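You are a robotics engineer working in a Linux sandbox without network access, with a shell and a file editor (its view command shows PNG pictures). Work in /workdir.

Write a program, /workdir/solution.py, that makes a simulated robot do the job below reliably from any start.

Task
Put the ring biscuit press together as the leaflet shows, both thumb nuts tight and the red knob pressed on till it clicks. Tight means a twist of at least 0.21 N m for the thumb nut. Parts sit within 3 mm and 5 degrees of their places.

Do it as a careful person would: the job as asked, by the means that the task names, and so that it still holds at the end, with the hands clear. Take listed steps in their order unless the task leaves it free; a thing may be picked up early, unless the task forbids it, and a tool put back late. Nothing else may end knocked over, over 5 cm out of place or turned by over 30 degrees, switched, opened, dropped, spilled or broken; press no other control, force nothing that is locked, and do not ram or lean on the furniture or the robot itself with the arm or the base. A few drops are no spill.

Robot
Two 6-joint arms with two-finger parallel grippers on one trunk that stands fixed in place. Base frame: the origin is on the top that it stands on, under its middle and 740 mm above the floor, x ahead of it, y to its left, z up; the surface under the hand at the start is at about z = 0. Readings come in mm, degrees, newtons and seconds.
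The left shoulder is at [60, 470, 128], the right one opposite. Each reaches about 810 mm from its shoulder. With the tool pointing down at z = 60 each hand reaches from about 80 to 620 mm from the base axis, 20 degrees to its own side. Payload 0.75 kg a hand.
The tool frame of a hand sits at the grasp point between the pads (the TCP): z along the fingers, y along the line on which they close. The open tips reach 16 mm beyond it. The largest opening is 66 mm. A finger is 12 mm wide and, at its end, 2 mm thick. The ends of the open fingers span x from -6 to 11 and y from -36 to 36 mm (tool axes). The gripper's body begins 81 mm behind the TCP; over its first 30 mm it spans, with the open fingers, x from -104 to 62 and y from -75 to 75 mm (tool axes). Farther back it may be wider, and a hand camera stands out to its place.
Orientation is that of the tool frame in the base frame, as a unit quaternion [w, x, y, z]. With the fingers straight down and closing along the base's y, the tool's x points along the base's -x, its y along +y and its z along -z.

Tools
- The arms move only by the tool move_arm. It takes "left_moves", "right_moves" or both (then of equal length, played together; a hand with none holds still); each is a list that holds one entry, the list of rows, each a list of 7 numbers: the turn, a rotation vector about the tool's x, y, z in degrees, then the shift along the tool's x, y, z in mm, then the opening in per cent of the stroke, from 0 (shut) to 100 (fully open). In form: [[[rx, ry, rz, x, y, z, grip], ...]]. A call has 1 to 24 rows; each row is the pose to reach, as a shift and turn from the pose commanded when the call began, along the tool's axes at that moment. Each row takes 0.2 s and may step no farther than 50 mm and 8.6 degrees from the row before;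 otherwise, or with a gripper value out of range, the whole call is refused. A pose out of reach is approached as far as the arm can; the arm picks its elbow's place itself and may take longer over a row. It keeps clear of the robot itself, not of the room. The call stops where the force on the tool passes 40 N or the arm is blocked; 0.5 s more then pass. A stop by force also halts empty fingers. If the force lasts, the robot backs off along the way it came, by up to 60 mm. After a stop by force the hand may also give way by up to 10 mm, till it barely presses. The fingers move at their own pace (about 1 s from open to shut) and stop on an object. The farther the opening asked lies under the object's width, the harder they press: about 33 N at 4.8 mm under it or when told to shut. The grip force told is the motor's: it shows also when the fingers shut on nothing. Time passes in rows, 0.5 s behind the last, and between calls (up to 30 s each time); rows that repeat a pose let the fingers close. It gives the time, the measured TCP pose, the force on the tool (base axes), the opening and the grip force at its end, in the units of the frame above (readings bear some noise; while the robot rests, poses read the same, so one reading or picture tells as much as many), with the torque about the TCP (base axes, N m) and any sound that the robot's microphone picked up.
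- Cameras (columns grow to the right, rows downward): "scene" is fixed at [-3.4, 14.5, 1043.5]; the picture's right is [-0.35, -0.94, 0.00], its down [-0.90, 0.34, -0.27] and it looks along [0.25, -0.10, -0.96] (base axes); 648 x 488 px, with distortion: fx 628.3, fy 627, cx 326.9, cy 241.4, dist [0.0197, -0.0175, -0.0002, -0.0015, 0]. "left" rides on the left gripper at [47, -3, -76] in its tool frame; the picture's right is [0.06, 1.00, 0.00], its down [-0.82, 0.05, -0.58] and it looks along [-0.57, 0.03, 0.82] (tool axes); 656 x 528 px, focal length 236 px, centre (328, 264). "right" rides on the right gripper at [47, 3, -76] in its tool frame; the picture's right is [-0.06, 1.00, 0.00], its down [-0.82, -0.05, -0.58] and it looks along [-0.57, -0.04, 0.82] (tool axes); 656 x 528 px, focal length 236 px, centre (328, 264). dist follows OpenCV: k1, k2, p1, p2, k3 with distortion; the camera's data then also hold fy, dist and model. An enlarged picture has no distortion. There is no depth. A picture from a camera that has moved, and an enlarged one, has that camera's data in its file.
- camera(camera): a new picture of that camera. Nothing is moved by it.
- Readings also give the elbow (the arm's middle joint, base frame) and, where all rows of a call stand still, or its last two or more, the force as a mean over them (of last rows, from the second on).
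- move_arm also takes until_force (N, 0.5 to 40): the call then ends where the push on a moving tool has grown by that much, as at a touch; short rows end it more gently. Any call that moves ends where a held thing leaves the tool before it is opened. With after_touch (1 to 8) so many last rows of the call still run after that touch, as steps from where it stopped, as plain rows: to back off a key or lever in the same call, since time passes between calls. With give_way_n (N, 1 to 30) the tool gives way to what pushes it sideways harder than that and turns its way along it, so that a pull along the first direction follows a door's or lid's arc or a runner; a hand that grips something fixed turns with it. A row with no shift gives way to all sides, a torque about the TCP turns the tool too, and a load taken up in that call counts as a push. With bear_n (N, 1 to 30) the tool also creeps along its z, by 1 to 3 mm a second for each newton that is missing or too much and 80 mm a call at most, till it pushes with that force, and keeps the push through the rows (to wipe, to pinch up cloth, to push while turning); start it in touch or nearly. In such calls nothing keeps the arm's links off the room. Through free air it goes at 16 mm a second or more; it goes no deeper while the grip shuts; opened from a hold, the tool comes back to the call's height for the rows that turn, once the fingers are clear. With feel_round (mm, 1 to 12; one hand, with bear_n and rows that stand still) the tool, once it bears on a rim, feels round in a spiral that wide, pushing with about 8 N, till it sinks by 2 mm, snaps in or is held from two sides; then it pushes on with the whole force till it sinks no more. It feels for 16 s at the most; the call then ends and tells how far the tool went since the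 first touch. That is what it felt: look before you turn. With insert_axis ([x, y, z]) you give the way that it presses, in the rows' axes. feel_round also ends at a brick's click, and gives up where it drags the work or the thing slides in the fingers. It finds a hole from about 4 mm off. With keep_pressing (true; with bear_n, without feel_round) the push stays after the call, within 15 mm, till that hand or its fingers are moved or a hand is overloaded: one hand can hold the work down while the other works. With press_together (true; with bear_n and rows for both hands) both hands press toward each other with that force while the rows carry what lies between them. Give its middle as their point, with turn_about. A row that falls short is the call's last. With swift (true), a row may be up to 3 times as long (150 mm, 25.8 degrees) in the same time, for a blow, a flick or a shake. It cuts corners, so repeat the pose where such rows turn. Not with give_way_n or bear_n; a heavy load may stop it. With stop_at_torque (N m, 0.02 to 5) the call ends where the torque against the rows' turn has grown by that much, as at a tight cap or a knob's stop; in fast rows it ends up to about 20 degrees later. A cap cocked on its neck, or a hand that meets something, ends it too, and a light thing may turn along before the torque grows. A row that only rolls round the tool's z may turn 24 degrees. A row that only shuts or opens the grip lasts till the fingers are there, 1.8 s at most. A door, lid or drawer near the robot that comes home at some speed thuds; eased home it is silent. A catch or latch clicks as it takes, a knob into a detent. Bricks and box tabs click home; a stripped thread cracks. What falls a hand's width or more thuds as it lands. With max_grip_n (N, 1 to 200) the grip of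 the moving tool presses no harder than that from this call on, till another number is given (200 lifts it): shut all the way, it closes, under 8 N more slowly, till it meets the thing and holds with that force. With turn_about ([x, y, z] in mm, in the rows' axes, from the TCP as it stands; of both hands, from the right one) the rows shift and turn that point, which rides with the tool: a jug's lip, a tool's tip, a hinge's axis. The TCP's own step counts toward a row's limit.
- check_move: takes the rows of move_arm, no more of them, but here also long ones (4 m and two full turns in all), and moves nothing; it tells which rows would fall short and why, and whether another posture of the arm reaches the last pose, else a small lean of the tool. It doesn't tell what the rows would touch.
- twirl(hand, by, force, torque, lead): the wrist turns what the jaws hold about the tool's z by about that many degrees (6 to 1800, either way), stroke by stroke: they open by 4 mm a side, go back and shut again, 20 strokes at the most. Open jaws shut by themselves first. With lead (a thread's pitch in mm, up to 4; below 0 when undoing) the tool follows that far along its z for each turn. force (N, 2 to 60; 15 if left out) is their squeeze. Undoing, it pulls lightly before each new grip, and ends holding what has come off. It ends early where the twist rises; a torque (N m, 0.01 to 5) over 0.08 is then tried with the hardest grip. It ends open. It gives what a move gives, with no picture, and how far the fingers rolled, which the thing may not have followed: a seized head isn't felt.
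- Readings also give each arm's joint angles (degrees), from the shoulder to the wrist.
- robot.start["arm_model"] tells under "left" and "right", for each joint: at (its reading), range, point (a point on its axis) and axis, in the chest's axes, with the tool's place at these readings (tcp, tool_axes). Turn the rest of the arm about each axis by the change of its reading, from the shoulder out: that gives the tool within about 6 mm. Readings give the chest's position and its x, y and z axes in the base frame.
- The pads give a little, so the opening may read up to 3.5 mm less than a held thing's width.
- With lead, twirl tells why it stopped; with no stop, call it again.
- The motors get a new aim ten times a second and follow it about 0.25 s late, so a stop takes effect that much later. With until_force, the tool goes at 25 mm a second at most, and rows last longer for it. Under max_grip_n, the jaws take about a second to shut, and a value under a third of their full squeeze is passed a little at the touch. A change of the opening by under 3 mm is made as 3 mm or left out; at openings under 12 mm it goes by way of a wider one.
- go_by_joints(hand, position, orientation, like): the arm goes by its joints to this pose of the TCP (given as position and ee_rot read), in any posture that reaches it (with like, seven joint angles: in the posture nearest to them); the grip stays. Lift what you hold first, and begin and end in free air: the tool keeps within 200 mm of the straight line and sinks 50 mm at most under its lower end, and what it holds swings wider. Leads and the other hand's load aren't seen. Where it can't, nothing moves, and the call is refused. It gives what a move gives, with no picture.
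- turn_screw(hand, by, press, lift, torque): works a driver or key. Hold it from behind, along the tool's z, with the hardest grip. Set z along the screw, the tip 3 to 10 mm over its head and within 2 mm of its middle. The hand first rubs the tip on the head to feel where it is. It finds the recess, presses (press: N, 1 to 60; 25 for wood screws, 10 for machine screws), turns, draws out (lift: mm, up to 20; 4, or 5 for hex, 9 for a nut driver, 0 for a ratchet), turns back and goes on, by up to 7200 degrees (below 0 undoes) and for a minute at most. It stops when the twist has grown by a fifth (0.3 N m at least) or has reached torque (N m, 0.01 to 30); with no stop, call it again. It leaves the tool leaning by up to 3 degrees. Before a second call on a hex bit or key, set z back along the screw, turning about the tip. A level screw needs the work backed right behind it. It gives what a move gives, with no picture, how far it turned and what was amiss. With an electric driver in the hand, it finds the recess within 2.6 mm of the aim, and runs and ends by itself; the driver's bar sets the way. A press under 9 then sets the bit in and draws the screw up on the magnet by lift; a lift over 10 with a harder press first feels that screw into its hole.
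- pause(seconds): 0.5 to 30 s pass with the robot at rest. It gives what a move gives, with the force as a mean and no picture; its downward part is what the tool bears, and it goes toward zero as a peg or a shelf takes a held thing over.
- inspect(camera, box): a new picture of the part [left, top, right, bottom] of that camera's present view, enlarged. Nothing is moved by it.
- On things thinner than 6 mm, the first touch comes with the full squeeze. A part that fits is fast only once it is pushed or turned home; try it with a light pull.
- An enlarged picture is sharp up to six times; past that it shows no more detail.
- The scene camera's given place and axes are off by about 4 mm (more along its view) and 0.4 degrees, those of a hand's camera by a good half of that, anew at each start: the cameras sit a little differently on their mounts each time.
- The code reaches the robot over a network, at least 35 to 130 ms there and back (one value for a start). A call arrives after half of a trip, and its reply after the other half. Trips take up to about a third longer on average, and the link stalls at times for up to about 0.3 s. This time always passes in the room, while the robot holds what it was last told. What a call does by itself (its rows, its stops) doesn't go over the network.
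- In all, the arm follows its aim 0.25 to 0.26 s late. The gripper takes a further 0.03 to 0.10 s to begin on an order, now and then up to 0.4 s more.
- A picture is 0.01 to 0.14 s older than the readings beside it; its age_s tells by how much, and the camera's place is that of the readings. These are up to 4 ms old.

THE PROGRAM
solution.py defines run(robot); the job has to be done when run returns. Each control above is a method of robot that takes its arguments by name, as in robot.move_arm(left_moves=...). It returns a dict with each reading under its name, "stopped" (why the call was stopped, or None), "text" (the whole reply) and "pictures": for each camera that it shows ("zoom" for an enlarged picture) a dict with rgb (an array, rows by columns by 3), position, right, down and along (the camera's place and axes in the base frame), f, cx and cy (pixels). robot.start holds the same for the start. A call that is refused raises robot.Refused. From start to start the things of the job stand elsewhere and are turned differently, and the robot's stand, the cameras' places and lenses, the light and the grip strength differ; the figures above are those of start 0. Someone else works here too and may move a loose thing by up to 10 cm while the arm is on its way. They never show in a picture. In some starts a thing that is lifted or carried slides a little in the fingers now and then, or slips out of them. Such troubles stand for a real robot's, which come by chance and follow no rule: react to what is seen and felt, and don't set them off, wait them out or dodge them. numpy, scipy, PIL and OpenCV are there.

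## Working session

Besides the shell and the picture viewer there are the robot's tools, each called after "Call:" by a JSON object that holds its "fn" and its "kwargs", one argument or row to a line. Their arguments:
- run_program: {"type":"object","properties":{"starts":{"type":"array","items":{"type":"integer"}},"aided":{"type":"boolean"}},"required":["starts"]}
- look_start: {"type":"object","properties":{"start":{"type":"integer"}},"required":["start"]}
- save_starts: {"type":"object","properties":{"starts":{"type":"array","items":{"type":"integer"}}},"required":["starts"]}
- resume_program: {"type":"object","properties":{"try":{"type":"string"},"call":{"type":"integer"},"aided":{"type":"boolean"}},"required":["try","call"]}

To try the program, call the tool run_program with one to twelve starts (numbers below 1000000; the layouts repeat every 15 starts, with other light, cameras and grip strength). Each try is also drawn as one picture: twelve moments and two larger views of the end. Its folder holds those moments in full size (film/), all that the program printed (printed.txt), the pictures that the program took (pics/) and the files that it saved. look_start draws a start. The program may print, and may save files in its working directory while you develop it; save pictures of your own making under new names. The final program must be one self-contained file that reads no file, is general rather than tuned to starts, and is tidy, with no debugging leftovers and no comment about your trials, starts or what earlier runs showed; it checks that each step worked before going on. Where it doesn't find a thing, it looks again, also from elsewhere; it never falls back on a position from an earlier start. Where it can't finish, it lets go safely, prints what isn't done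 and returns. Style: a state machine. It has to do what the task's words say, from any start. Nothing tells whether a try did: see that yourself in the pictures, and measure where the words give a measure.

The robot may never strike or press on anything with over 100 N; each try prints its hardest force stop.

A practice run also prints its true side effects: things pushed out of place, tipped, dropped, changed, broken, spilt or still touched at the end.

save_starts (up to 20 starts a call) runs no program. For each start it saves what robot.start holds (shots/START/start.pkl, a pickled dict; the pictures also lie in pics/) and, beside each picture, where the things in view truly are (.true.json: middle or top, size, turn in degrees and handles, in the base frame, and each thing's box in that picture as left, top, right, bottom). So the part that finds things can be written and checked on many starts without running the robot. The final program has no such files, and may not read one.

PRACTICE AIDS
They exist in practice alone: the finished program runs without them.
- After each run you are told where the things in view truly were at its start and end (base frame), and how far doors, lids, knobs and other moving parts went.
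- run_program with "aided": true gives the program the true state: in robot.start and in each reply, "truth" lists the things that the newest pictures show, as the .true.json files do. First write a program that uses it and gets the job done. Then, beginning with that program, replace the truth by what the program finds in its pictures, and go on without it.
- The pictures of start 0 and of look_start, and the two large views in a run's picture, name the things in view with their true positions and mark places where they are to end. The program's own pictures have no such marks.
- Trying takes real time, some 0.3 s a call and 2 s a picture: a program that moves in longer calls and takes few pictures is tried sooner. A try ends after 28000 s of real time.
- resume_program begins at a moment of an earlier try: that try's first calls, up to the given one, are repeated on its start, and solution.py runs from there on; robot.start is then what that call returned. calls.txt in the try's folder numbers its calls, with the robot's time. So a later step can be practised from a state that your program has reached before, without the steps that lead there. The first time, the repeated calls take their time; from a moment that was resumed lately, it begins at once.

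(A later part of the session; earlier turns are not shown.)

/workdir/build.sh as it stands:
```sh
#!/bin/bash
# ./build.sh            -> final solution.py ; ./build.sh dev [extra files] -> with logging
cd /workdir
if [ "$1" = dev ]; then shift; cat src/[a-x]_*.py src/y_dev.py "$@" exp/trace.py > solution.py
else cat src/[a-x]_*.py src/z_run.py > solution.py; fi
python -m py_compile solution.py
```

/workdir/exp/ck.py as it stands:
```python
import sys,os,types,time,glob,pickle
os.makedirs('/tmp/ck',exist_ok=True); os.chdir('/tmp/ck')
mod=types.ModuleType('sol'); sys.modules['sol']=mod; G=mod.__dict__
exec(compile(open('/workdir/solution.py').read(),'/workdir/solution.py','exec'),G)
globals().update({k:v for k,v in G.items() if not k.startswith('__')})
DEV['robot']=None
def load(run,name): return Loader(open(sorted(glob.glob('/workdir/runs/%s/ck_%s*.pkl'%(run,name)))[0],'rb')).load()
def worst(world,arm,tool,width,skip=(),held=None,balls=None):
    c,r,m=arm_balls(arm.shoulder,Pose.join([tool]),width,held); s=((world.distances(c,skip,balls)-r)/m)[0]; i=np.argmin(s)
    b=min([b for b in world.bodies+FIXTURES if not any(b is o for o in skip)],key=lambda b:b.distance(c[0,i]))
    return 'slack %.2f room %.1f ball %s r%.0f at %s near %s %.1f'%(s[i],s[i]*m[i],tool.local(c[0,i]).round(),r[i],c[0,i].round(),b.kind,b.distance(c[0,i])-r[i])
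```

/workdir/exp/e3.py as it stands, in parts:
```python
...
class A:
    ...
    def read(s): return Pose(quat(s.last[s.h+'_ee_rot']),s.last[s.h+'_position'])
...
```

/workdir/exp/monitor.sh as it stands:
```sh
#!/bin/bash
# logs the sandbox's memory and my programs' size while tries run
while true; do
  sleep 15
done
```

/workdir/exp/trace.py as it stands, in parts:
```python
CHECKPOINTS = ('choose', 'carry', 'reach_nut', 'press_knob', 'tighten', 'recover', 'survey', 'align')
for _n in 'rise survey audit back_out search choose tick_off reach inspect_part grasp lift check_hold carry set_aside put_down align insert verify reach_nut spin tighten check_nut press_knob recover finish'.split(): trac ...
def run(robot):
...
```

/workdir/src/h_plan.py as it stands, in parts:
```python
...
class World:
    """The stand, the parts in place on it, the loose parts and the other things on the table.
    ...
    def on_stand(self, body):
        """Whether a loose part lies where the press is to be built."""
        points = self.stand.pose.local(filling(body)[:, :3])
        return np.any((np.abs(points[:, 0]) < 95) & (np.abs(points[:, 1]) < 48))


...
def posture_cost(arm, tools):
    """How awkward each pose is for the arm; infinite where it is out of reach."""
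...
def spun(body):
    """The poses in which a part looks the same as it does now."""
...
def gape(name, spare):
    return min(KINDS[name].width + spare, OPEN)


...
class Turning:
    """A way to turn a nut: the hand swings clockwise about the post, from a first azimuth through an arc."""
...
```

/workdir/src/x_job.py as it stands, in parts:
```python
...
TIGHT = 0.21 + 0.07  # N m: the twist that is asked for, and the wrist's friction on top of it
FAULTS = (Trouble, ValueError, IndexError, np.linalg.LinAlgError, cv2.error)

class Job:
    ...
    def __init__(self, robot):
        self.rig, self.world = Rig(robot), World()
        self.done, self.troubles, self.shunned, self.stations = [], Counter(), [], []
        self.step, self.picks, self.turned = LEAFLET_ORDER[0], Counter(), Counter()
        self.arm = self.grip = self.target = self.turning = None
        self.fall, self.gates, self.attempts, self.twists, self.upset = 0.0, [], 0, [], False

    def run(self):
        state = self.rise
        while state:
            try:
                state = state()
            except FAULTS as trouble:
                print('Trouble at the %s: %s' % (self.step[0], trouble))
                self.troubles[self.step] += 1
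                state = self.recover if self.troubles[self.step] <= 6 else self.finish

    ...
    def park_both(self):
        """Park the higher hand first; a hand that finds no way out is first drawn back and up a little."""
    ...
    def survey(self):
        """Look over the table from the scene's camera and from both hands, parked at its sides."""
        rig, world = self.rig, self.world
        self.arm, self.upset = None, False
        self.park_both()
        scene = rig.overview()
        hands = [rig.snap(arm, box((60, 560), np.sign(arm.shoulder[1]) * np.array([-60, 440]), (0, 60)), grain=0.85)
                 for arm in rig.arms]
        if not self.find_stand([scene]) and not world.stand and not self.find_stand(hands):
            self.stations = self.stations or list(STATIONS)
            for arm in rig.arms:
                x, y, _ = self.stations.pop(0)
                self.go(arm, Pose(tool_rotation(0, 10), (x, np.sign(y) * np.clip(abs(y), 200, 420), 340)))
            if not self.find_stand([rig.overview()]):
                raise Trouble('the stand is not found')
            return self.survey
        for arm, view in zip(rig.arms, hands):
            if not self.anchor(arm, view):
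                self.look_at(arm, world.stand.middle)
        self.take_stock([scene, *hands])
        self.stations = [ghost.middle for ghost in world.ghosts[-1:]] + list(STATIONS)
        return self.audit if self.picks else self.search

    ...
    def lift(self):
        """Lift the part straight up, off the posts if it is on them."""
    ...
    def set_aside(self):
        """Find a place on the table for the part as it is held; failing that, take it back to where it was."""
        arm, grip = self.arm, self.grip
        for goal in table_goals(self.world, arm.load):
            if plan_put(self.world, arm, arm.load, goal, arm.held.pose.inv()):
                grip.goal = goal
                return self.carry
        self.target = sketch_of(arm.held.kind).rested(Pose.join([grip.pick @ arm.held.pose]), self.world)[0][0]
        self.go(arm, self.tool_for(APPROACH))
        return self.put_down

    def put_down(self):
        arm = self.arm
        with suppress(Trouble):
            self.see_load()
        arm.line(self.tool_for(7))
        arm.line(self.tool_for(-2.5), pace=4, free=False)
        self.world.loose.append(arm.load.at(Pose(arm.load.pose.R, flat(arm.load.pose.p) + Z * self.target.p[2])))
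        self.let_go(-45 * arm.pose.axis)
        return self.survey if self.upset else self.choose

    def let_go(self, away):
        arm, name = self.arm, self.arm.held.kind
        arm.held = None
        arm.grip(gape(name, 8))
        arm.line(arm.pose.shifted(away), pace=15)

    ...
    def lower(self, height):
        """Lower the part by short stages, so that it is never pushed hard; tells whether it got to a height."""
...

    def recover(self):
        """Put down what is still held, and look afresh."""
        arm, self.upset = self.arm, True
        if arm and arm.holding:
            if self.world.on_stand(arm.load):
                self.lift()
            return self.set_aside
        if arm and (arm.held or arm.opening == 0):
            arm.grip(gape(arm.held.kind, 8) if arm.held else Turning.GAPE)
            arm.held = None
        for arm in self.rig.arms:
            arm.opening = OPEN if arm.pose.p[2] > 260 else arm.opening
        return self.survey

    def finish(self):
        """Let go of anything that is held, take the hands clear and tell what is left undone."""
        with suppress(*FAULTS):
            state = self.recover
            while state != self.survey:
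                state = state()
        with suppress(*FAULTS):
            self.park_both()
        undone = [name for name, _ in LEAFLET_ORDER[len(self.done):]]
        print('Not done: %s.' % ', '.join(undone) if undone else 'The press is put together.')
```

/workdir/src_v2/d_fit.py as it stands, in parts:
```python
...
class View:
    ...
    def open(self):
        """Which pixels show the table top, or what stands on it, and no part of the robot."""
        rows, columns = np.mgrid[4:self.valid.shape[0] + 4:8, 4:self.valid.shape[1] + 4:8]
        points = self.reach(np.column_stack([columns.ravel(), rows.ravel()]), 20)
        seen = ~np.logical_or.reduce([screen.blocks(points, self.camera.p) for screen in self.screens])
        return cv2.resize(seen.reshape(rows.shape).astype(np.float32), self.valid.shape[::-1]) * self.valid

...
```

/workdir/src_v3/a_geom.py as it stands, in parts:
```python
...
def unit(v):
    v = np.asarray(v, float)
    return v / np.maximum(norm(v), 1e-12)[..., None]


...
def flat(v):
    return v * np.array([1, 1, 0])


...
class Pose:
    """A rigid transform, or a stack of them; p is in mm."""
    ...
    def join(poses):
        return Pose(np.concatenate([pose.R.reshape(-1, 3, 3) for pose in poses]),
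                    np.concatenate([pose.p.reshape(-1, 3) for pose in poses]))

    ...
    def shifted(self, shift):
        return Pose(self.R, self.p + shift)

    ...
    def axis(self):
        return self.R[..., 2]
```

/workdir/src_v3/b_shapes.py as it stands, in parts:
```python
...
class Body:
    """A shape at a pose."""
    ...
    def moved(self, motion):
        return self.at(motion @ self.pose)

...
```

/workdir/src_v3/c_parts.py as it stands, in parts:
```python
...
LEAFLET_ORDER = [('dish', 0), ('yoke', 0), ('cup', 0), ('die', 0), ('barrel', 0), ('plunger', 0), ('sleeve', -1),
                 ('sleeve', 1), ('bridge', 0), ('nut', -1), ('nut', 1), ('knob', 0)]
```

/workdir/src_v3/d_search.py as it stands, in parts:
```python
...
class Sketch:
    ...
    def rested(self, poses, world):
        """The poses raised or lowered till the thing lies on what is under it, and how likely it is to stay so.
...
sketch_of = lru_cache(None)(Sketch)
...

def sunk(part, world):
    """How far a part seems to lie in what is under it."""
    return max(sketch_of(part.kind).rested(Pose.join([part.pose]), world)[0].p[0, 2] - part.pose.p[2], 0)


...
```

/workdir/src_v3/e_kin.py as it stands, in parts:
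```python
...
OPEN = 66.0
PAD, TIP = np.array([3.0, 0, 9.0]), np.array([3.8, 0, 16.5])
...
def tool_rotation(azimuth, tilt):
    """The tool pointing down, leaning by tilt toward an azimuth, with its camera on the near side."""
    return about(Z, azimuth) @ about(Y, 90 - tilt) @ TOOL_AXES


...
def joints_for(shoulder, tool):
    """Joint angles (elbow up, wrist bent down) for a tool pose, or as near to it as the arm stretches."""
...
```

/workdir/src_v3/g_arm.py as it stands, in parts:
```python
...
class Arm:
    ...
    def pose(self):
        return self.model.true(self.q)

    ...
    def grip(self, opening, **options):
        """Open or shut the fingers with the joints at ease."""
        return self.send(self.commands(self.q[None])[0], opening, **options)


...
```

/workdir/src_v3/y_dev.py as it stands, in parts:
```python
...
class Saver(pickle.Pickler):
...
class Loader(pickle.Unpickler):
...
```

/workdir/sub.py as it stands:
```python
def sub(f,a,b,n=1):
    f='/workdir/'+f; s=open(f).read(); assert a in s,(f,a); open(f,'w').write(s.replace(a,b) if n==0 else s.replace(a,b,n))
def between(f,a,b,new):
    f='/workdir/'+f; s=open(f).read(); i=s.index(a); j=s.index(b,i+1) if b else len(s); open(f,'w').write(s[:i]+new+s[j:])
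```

```bash
cd /workdir; awk '/START 1010/,/START 1011/' /tmp/mocka/log.txt | grep -v " move \|STATE" | cut -c1-900 | head -24; awk '/START 1053/,/START 1054/' /tmp/mockb/log.txt | grep "world:\|TROUBLE\|plan " | cut -c1-900 | head
```

```text
[0 587s 675] START 1010
[21 12s 676]   world: stand [359.  33. 100.] tilt 0; sleeve [427. 280.  50.] tilt 0; sleeve [429. 340.  50.] tilt 0; cup [ 301. -246.   20.] tilt 0; dish [ 375. -181.   17.] tilt 0; die [ 314. -379.   15.] tilt 0; bridge [362. 282.  14.] tilt 0; yoke [271. 326.  13.] tilt 0; barrel [ 425. -197.   52.] tilt 0; plunger [ 317. -179.   72.] tilt 0; knob [ 484. -213.   16.] tilt 0; nut [405. 174.  16.] tilt 0; nut [514. 169.   8.] tilt 0; leaflet [627.  20. 132.] tilt 0; board [ 360. -233.    4.] tilt 0; board [351. 268.   4.] tilt 0
[21 12s 684]   plan dish [ 375. -181.   17.] tilt 0 right seat cost 4.2 pad [-0.  0. 17.] lean 60 pick q [ 67.  32. 106. -64.  73. 135.] put q [ 77.  48.  70. -66.  69. 111.] at [358.9   32.65  19.  ]
[31 27s 685]   in hand: pad [-0.01 -0.   17.01] axis [-0.87  0.   -0.5 ]
[31 27s 696] TROUBLE carry no clear way for the right arm
[31 27s 707] TROUBLE carry no clear way for the right arm
[31 27s 719] TROUBLE carry no clear way for the right arm
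[31 27s 731] TROUBLE carry no clear way for the right arm
[31 27s 743] TROUBLE carry no clear way for the right arm
[31 27s 755] TROUBLE carry no clear way for the right arm
[31 27s 766] TROUBLE carry no clear way for the right arm
[31 27s 778] TROUBLE carry no clear way for the right arm
[34 38s 789] END cpu 697
[0 38s 789] START 1011
[18 13s 1524]   world: stand [365.  90. 100.] tilt 0; sleeve [436. 338.  50.] tilt 0; sleeve [437. 398.  50.] tilt 0; cup [ 307. -191.   20.] tilt 0; dish [ 302. -111.   17.] tilt 0; die [ 312. -261.   23.] tilt 0; bridge [394. 276.  14.] tilt 0; yoke [280. 369.  13.] tilt 0; barrel [ 360. -177.   52.] tilt 0; plunger [ 490. -126.   11.] tilt 96; knob [ 487. -309.   16.] tilt 0; nut [380. 230.  16.] tilt 0; nut [387. 342.  16.] tilt 0; leaflet [627.  70. 132.] tilt 0; board [ 366. -177.    4.] tilt 0; board [361. 324.   4.] tilt 0
[18 13s 1526]   plan dish [ 302. -111.   17.] tilt 0 right seat cost 1.7 pad [ 0.  0. 17.] lean 52 pick q [ 77.  34.  95. -51.  79. 131.] put q [ 76.  54.  53. -56.  65.  93.] at [364.7   89.79  19.  ]
[38 39s 1530]   plan yoke [280. 369.  13.] tilt 0 left seat cost 4.3 pad [-0.    0.   10.73] lean 8 pick q [-25.  -1. 134.   1.  55.   5.] put q [ -49.   24.   83.   -5.   67. -142.] at [364.7   89.79  75.  ]
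[69 87s 1535]   plan cup [ 307. -191.   20.] tilt 0 right seat cost 1.9 pad [-0.   0.  24.5] lean 60 pick q [ 73.  32. 103. -50.  87. 141.] put q [ 77.  50.  53. -63.  68.  94.] at [364.7   89.79  71.  ]
[91 118s 1539]   plan die [ 312. -261.   23.] tilt 0 right seat cost 0.6 pad [ 0.  0. 27.] lean 38 pick q [  22.   -3.  143.   64.   33. -107.] put q [ 70.  44.  52. -32.  62.  60.] at [364.7   89.79  74.5 ]
[113 146s 1544]   plan barrel [ 360. -177.   52.] tilt 0 right seat cost 0.6 pad [-0.  0. 66.] lean 30 pick q [ 39.   3. 121.  21.  29. -37.] put q [ 58.  41.  47.  12.  64. -24.] at [364.7   89.79  79.  ]
[136 178s 1634] TROUBLE choose no way to take it
[156 188s 1637]   plan sleeve [436. 338.  50.] tilt 0 left seat cost 0.1 pad [-0.  0. 68.] lean 23 pick q [-20.   1. 120.   4.  36.  -8.] put q [-48.   2. 103.   4.  53.  -9.] at [359.88 151.6   85.  ]
[185 226s 1641]   plan sleeve [437. 398.  50.] tilt 0 left seat cost 0.4 pad [-0.  0. 68.] lean 38 pick q [-22.  -3. 132.  49.  29. -76.] put q [-66.  22.  81.  36.  59. -69.] at [369.52  27.97  85.  ]
[215 268s 1645]   plan bridge [394. 276.  14.] tilt 0 left seat cost 0.1 pad [-0.   0.  10.9] lean 8 pick q [-33.  15. 112.   9.  51. -68.] put q [-50.  22.  67.  -4.  85.  36.] at [364.7   89.79 170.  ]
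```

```bash
cd /workdir; export OMP_NUM_THREADS=1 OPENBLAS_NUM_THREADS=1; ./build.sh dev; cat > /tmp/x1.py <<'E'
CHECKPOINTS=('choose','carry')
_r=route
def route(w,a,g):
    try: return _r(w,a,g)
    except Trouble:
        with open('/tmp/noroute.pkl','wb') as f: Saver(f).dump((w,a,g))
        os._exit(0)
E
MOCKD=c MOCKX=/tmp/x1.py python exp/mock.py 1010; cat > /tmp/t.py <<'E'
exec(open('/workdir/exp/ck.py').read())
w,arm,goal=Loader(open('/tmp/noroute.pkl','rb')).load()
for nm,pose in(('start',arm.pose),('goal',goal)):
    back=unit(flat(-pose.axis)+1e-3*flat(arm.shoulder-pose.p))
    print(nm,pose.p,pose.axis,joints_for(arm.shoulder,pose))
    for sh in [0*Z,10*Z,20*Z,40*Z,60*Z,90*Z,160*Z,-30*pose.axis,-60*pose.axis,-130*pose.axis,70*back]:
        p=pose.shifted(sh); print('  ',sh.round(),'%.1f'%posture_cost(arm,p),worst(w,arm,p,max(arm.width,arm.opening),held=arm.held))
B=[Body(k,Pose(R,p)) for k,R,p in pickle.load(open(f'/workdir/worlds/1053.pkl','rb'))]
w=World(); w.stand=B[0]; w.others=[b for b in B if b.kind in('board','leaflet')]; p=[b for b in B if b.kind=='plunger'][0]
print(p.pose.p,p.pose.axis)
for h in (85,100,75):
  for short in(0,3):
    hold=Pose(tool_rotation(0,90),Z*h-tool_rotation(0,90)@(PAD+Z*short)); picks=spun(p)@hold; i=np.argmin(picks.axis[:,2])
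    print(h,short,p.pose(Z*h).round(1),worst(w,arm,picks[i],26,[p]))
E
python /tmp/t.py
```

```text
start [ 369.52 -177.68   82.13] [ 0.75 -0.43 -0.5 ] [ 67.13  25.07 104.86 -62.23  76.21 128.42]
   [0. 0. 0.] 0.9 slack -0.24 room -1.6 ball [-17. -43. -54.] r13 at [ 315. -196.  124.] near plunger -1.6
   [ 0.  0. 10.] 0.8 slack -0.24 room -1.6 ball [-17. -43. -54.] r13 at [ 315. -196.  134.] near plunger -1.6
   [ 0.  0. 20.] 0.8 slack -0.11 room -0.6 ball [ 16. -42. -44.] r10 at [ 309. -191.  111.] near plunger -0.6
   [ 0.  0. 40.] 0.8 slack -0.11 room -0.6 ball [ 16. -42. -44.] r10 at [ 309. -191.  131.] near plunger -0.6
   [ 0.  0. 60.] 0.7 slack 1.42 room 8.1 ball [ 16. -42. -44.] r10 at [ 309. -191.  151.] near plunger 8.1
   [ 0.  0. 90.] 0.6 slack 4.97 room 39.7 ball [ 10.  65. -93.] r14 at [328. -79. 210.] near stand 39.7
   [  0.   0. 160.] 0.5 slack 8.77 room 105.3 ball [  53. -355. -118.] r42 at [  81. -421.  255.] near foot 124.8
   [-22.  13.  15.] 0.8 slack -1.05 room -3.6 ball [ 10. -37. -18.] r7 at [ 311. -186.   97.] near plunger -3.6
   [-45.  26.  30.] 0.8 slack -7.00 room -7.0 ball [  5. -28.  11.] r2 at [ 317. -179.  102.] near plunger -7.0
   [-97.  56.  65.] 0.7 slack 8.30 room 99.6 ball [  -0.   -0. -200.] r38 at [122. -35. 247.] near boom 99.6
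   [-69.   9.   0.] 0.9 slack -8.21 room -8.2 ball [-0. -0. 27.] r8 at [ 321. -180.   69.] near plunger -8.2
goal [352.61  33.08  59.11] [ 0.86 -0.06 -0.5 ] [ 76.87  46.67  69.35 -65.56  69.88 109.14]
   [0. 0. 0.] 0.6 slack 3.81 room 17.2 ball [-13. -40. -30.] r10 at [331.  -6.  86.] near stand 17.2
   [ 0.  0. 10.] 0.6 slack 4.22 room 19.0 ball [-13. -40. -30.] r10 at [331.  -6.  96.] near stand 19.0
   [ 0.  0. 20.] 0.6 slack 4.22 room 19.0 ball [-13. -40. -30.] r10 at [331.  -6. 106.] near stand 19.0
   [ 0.  0. 40.] 0.6 slack 4.22 room 19.0 ball [-13. -40. -30.] r10 at [331.  -6. 126.] near stand 19.0
   [ 0.  0. 60.] 0.5 slack 4.22 room 19.0 ball [-13. -40. -30.] r10 at [331.  -6. 146.] near stand 19.0
   [ 0.  0. 90.] 0.5 slack 4.22 room 19.0 ball [-13. -40. -30.] r10 at [331.  -6. 176.] near stand 19.0
   [  0.   0. 160.] 0.4 slack 7.44 room 89.3 ball [ 120. -420. -209.] r42 at [  83. -370.  219.] near foot 89.3
   [-26.   2.  15.] 0.6 slack 6.28 room 75.4 ball [  -4. -409. -255.] r42 at [  80. -358.  205.] near foot 75.4
   [-52.   4.  30.] 0.6 slack 6.58 room 78.9 ball [  -4. -411. -232.] r42 at [  75. -360.  209.] near foot 78.9
   [-112.    8.   65.] 0.6 slack 3.43 room 41.1 ball [ -14.  -45. -205.] r38 at [ 67.   7. 239.] near boom 41.1
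   [-65. -25.   0.] 0.7 slack 4.11 room 49.3 ball [  -0.   -0. -200.] r38 at [115.  20. 159.] near post 49.3
[ 510.64 -186.29   18.  ] [-0.32  0.94 -0.1 ]
85 0 [ 483.7 -106.2    9.1] slack -4.24 room -4.2 ball [-1. 15. 15.] r1 at [ 469. -108.    3.] near board -4.2
85 3 [ 483.7 -106.2    9.1] slack -3.27 room -3.3 ball [-1. 15. 15.] r1 at [ 469. -108.    6.] near board -3.3
100 0 [478.9 -92.    7.6] slack -4.68 room -4.7 ball [-2. 16. 11.] r2 at [462. -93.   5.] near board -4.7
100 3 [478.9 -92.    7.6] slack -4.84 room -4.8 ball [-1. 15. 15.] r1 at [464. -94.   4.] near board -4.8
75 0 [ 486.8 -115.6   10.2] slack -2.07 room -2.1 ball [-2. 16. 11.] r2 at [ 470. -116.    8.] near board -2.1
75 3 [ 486.8 -115.6   10.2] slack -1.85 room -1.9 ball [-1. 15. 15.] r1 at [ 472. -117.    7.] near board -1.9
```

```bash
cd /workdir; export OMP_NUM_THREADS=1 OPENBLAS_NUM_THREADS=1; python - <<'E'
from sub import *
f='src/x_job.py'
sub(f,"state = self.recover if self.troubles[self.step] <= 6 else self.finish","state = self.recover if self.troubles[self.step] <= PATIENCE + 4 else self.finish")
sub(f,"FAULTS = (Trouble,","PATIENCE = 6  # troubles at one step\nFAULTS = (Trouble,")
sub(f,"self.fall, self.gates, self.attempts, self.twists, self.upset = 0.0, [], 0, [], False","self.fall, self.gates, self.attempts, self.twists, self.rescues = 0.0, [], 0, [], 0")
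sub(f,"""        self.arm, self.upset = None, False
        self.park_both()
""","""        if self.troubles[self.step] > PATIENCE:
            return self.finish
        self.arm, self.rescues = None, 0
        self.park_both()
""")
sub(f,"return self.survey if self.upset else self.choose","return self.survey if self.rescues else self.choose")
between(f,"    def recover(self):",None,'''    def recover(self):
        """Put down what is still held, and look afresh."""
        arm = self.arm
        if arm and arm.holding:
            self.rescues += 1
            if self.rescues > 2:
                return self.abandon
            if self.rescues > 1 or self.world.on_stand(arm.load):
                self.lift()
            return self.set_aside
        if arm and (arm.held or arm.opening == 0):
            arm.grip(gape(arm.held.kind, 8) if arm.held else Turning.GAPE)
            arm.held = None
        for arm in self.rig.arms:
            arm.opening = OPEN if arm.pose.p[2] > 260 else arm.opening
        return self.survey

    def abandon(self):
        """The part cannot be brought anywhere: lower it gently right where it is, and let go when it rests."""
        self.target = resting(self.arm.load, self.world)
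        self.lower(0)
        self.let_go(-45 * self.arm.pose.axis)
        return self.survey

    def finish(self):
        """Take the hands clear and tell what is left undone."""
        with suppress(*FAULTS):
            self.park_both()
        undone = [name for name, _ in LEAFLET_ORDER[len(self.done):]]
        print('Not done: %s.' % ', '.join(undone) if undone else 'The press is put together.')

''')
sub(f,"self.target = sketch_of(arm.held.kind).rested(Pose.join([grip.pick @ arm.held.pose]), self.world)[0][0]","self.target = resting(arm.held.moved(grip.pick), self.world)")
sub('src/d_search.py','''def sunk(part, world):
    """How far a part seems to lie in what is under it."""
    return max(sketch_of(part.kind).rested(Pose.join([part.pose]), world)[0].p[0, 2] - part.pose.p[2], 0)
''','''def resting(part, world):
    """The pose of a part when it is raised or lowered onto what is under it."""
    return sketch_of(part.kind).rested(Pose.join([part.pose]), world)[0][0]


def sunk(part, world):
    """How far a part seems to lie in what is under it."""
    return max(resting(part, world).p[2] - part.pose.p[2], 0)
''')
sub('exp/trace.py',"recover finish'","recover abandon finish'")
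E
grep -n "upset" src/*.py; grep -n "def moved" -A3 src/*.py; ./build.sh dev;  MOCKD=c python exp/mock.py 1010;  grep -v " move " /tmp/mockc/log.txt | cut -c1-200 | head -40; grep -v "A nut is\|put together" /tmp/mock_a.txt /tmp/mock_b.txt | cut -c11- | grep -v "done 12"
```

```text
src/b_shapes.py:192:    def moved(self, motion):
src/b_shapes.py-193-        return self.at(motion @ self.pose)
src/b_shapes.py-194-
src/b_shapes.py-195-    def blocks(self, points, eye):
Trouble at the dish: no clear way for the right arm
Trouble at the dish: no clear way for the right arm
A nut is tight: the twist was read as 0.30 N m.
A nut is tight: the twist was read as 0.30 N m.
The press is put together.
start 1010 sim 628 pics 129 calls 430 cpu 113 done 12
[0 0s 0] START 1010
[0 0s 0] STATE rise ('dish', 0)
[2 3s 0] STATE survey ('dish', 0)
[21 12s 3]   world: stand [359.  33. 100.] tilt 0; sleeve [427. 280.  50.] tilt 0; sleeve [429. 340.  50.] tilt 0; cup [ 301. -246.   20.] tilt 0; dish [ 375. -181.   17.] tilt 0; die [ 314. -379.   1
[21 12s 3] STATE search ('dish', 0)
[21 12s 3] STATE choose ('dish', 0)
[21 12s 16]   plan dish [ 375. -181.   17.] tilt 0 right seat cost 4.2 pad [-0.  0. 17.] lean 60 pick q [ 67.  32. 106. -64.  73. 135.] put q [ 77.  48.  70. -66.  69. 111.] at [358.9   32.65  19.  ]
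[21 12s 16] STATE reach ('dish', 0)
[23 21s 18] STATE inspect_part ('dish', 0)
[25 21s 18] STATE grasp ('dish', 0)
[29 25s 18] STATE lift ('dish', 0)
[30 27s 18] STATE check_hold ('dish', 0)
[31 27s 18]   in hand: pad [-0.01 -0.   17.01] axis [-0.87  0.   -0.5 ]
[31 27s 18] STATE carry ('dish', 0)
[31 27s 37] TROUBLE carry no clear way for the right arm
[31 27s 37] STATE recover ('dish', 0)
[31 27s 37] STATE set_aside ('dish', 0)
[31 27s 37] STATE carry ('dish', 0)
[31 27s 51] TROUBLE carry no clear way for the right arm
[31 27s 51] STATE recover ('dish', 0)
[31 27s 51] STATE lift ('dish', 0)
[32 30s 51] STATE set_aside ('dish', 0)
[32 30s 52] STATE carry ('dish', 0)
[33 33s 53] STATE put_down ('dish', 0)
[38 38s 53] STATE survey ('dish', 0)
[57 46s 54] STATE audit ('dish', 0)
[57 46s 54] STATE search ('dish', 0)
[57 46s 54] STATE choose ('dish', 0)
[57 46s 57]   plan dish [ 180. -175.    9.] tilt 0 right seat cost 2.2 pad [ 0.  0. 17.] lean 52 pick q [ 99.  13. 137. -69.  58. 144.] put q [ 75.  47.  68. -58.  67. 104.] at [358.9   32.65  19.  ]
[57 46s 57] STATE reach ('dish', 0)
[59 53s 58] STATE inspect_part ('dish', 0)
[61 53s 58] STATE grasp ('dish', 0)
[65 58s 58] STATE lift ('dish', 0)
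[66 60s 58] STATE check_hold ('dish', 0)
[67 60s 58]   in hand: pad [-0.   -0.   17.01] axis [-0.79  0.   -0.61]
[67 60s 58] STATE carry ('dish', 0)
[69 67s 60] STATE align ('dish', 0)
[71 67s 60]   in hand: pad [-0.   -0.   17.01] axis [-0.79  0.   -0.61]
[71 67s 60] STATE insert ('dish', 0)
[73 70s 60]   gate 4 offset [0. 0. 0.] height -3.0 True
a.txt:Trouble at the dish: no clear way for the right arm
a.txt:Trouble at the dish: no clear way for the right arm
a.txt:Trouble at the dish: no clear way for the right arm
a.txt:Trouble at the dish: no clear way for the right arm
a.txt:Trouble at the dish: no clear way for the right arm
a.txt:Trouble at the dish: no clear way for the right arm
a.txt:Trouble at the dish: no clear way for the right arm
a.txt:Not done: dish, yoke, cup, die, barrel, plunger, sleeve, sleeve, bridge, nut, nut, knob.
a.txt:start 1010 sim 38 pics 20 calls 34 cpu 110 done 0
b.txt:Trouble at the plunger: no way to take it
```

```bash
cd /workdir; export OMP_NUM_THREADS=1 OPENBLAS_NUM_THREADS=1; python - <<'E'
from sub import *
sub('src/x_job.py',"if self.rescues > 2:","if self.rescues > 3:")
sub('src/x_job.py',"if self.rescues > 1 or self.world.on_stand(arm.load):","if self.rescues == 2 or self.world.on_stand(arm.load):")
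E
./build.sh dev; cp solution.py /tmp/sol_mock2.py; tail -1 /tmp/mock_a.txt; tail -1 /tmp/mock_b.txt; pgrep -fa mock.py | cut -c1-120
(MOCKS=/tmp/sol_mock2.py MOCKD=b nohup python exp/mock.py $(seq 1060 1099) > /tmp/mock_b2.txt 2>&1 &); sleep 560; grep -v "A nut is\|put together" /tmp/mock_a.txt /tmp/mock_b2.txt | cut -c11- | tail -22
```

```text
start 1013 sim 629 pics 112 calls 412 cpu 180 done 12
start 1059 sim 625 pics 109 calls 410 cpu 105 done 12
a.txt:Trouble at the dish: no clear way for the right arm
a.txt:Trouble at the dish: no clear way for the right arm
a.txt:Not done: dish, yoke, cup, die, barrel, plunger, sleeve, sleeve, bridge, nut, nut, knob.
a.txt:start 1010 sim 38 pics 20 calls 34 cpu 110 done 0
a.txt:start 1011 sim 584 pics 108 calls 379 cpu 65 done 12
a.txt:start 1012 sim 600 pics 108 calls 395 cpu 62 done 12
a.txt:start 1013 sim 629 pics 112 calls 412 cpu 180 done 12
a.txt:start 1014 sim 598 pics 105 calls 389 cpu 63 done 12
a.txt:start 1015 sim 594 pics 105 calls 391 cpu 61 done 12
a.txt:start 1016 sim 606 pics 108 calls 392 cpu 55 done 12
a.txt:start 1017 sim 581 pics 108 calls 384 cpu 59 done 12
a.txt:start 1018 sim 613 pics 105 calls 395 cpu 66 done 12
a.txt:start 1019 sim 580 pics 108 calls 385 cpu 48 done 12
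a.txt:start 1020 sim 579 pics 108 calls 384 cpu 58 done 12
a.txt:start 1021 sim 593 pics 108 calls 382 cpu 65 done 12
a.txt:start 1022 sim 594 pics 103 calls 383 cpu 61 done 12
b2.txt:start 1060 sim 651 pics 109 calls 414 cpu 104 done 12
b2.txt:start 1061 sim 613 pics 112 calls 402 cpu 123 done 12
b2.txt:start 1062 sim 606 pics 112 calls 407 cpu 74 done 12
b2.txt:start 1063 sim 570 pics 105 calls 380 cpu 74 done 12
b2.txt:start 1064 sim 642 pics 112 calls 409 cpu 81 done 12
b2.txt:start 1065 sim 586 pics 108 calls 377 cpu 58 done 12
```

```bash
cd /workdir; pkill -f mock.py; tail -1 /tmp/mock_a.txt; tail -1 /tmp/mock_b2.txt; ./build.sh dev; cat exp/monitor.sh; df -h /workdir | tail -1; du -sh runs
```

```text
start 1024 sim 584 pics 105 calls 377 cpu 67 done 12
start 1066 sim 586 pics 108 calls 393 cpu 58 done 12
#!/bin/bash
# logs the sandbox's memory and my programs' size while tries run
while true; do
  sleep 15
done
/dev/vda        252G   17G   65G  21% /
15G	runs
```

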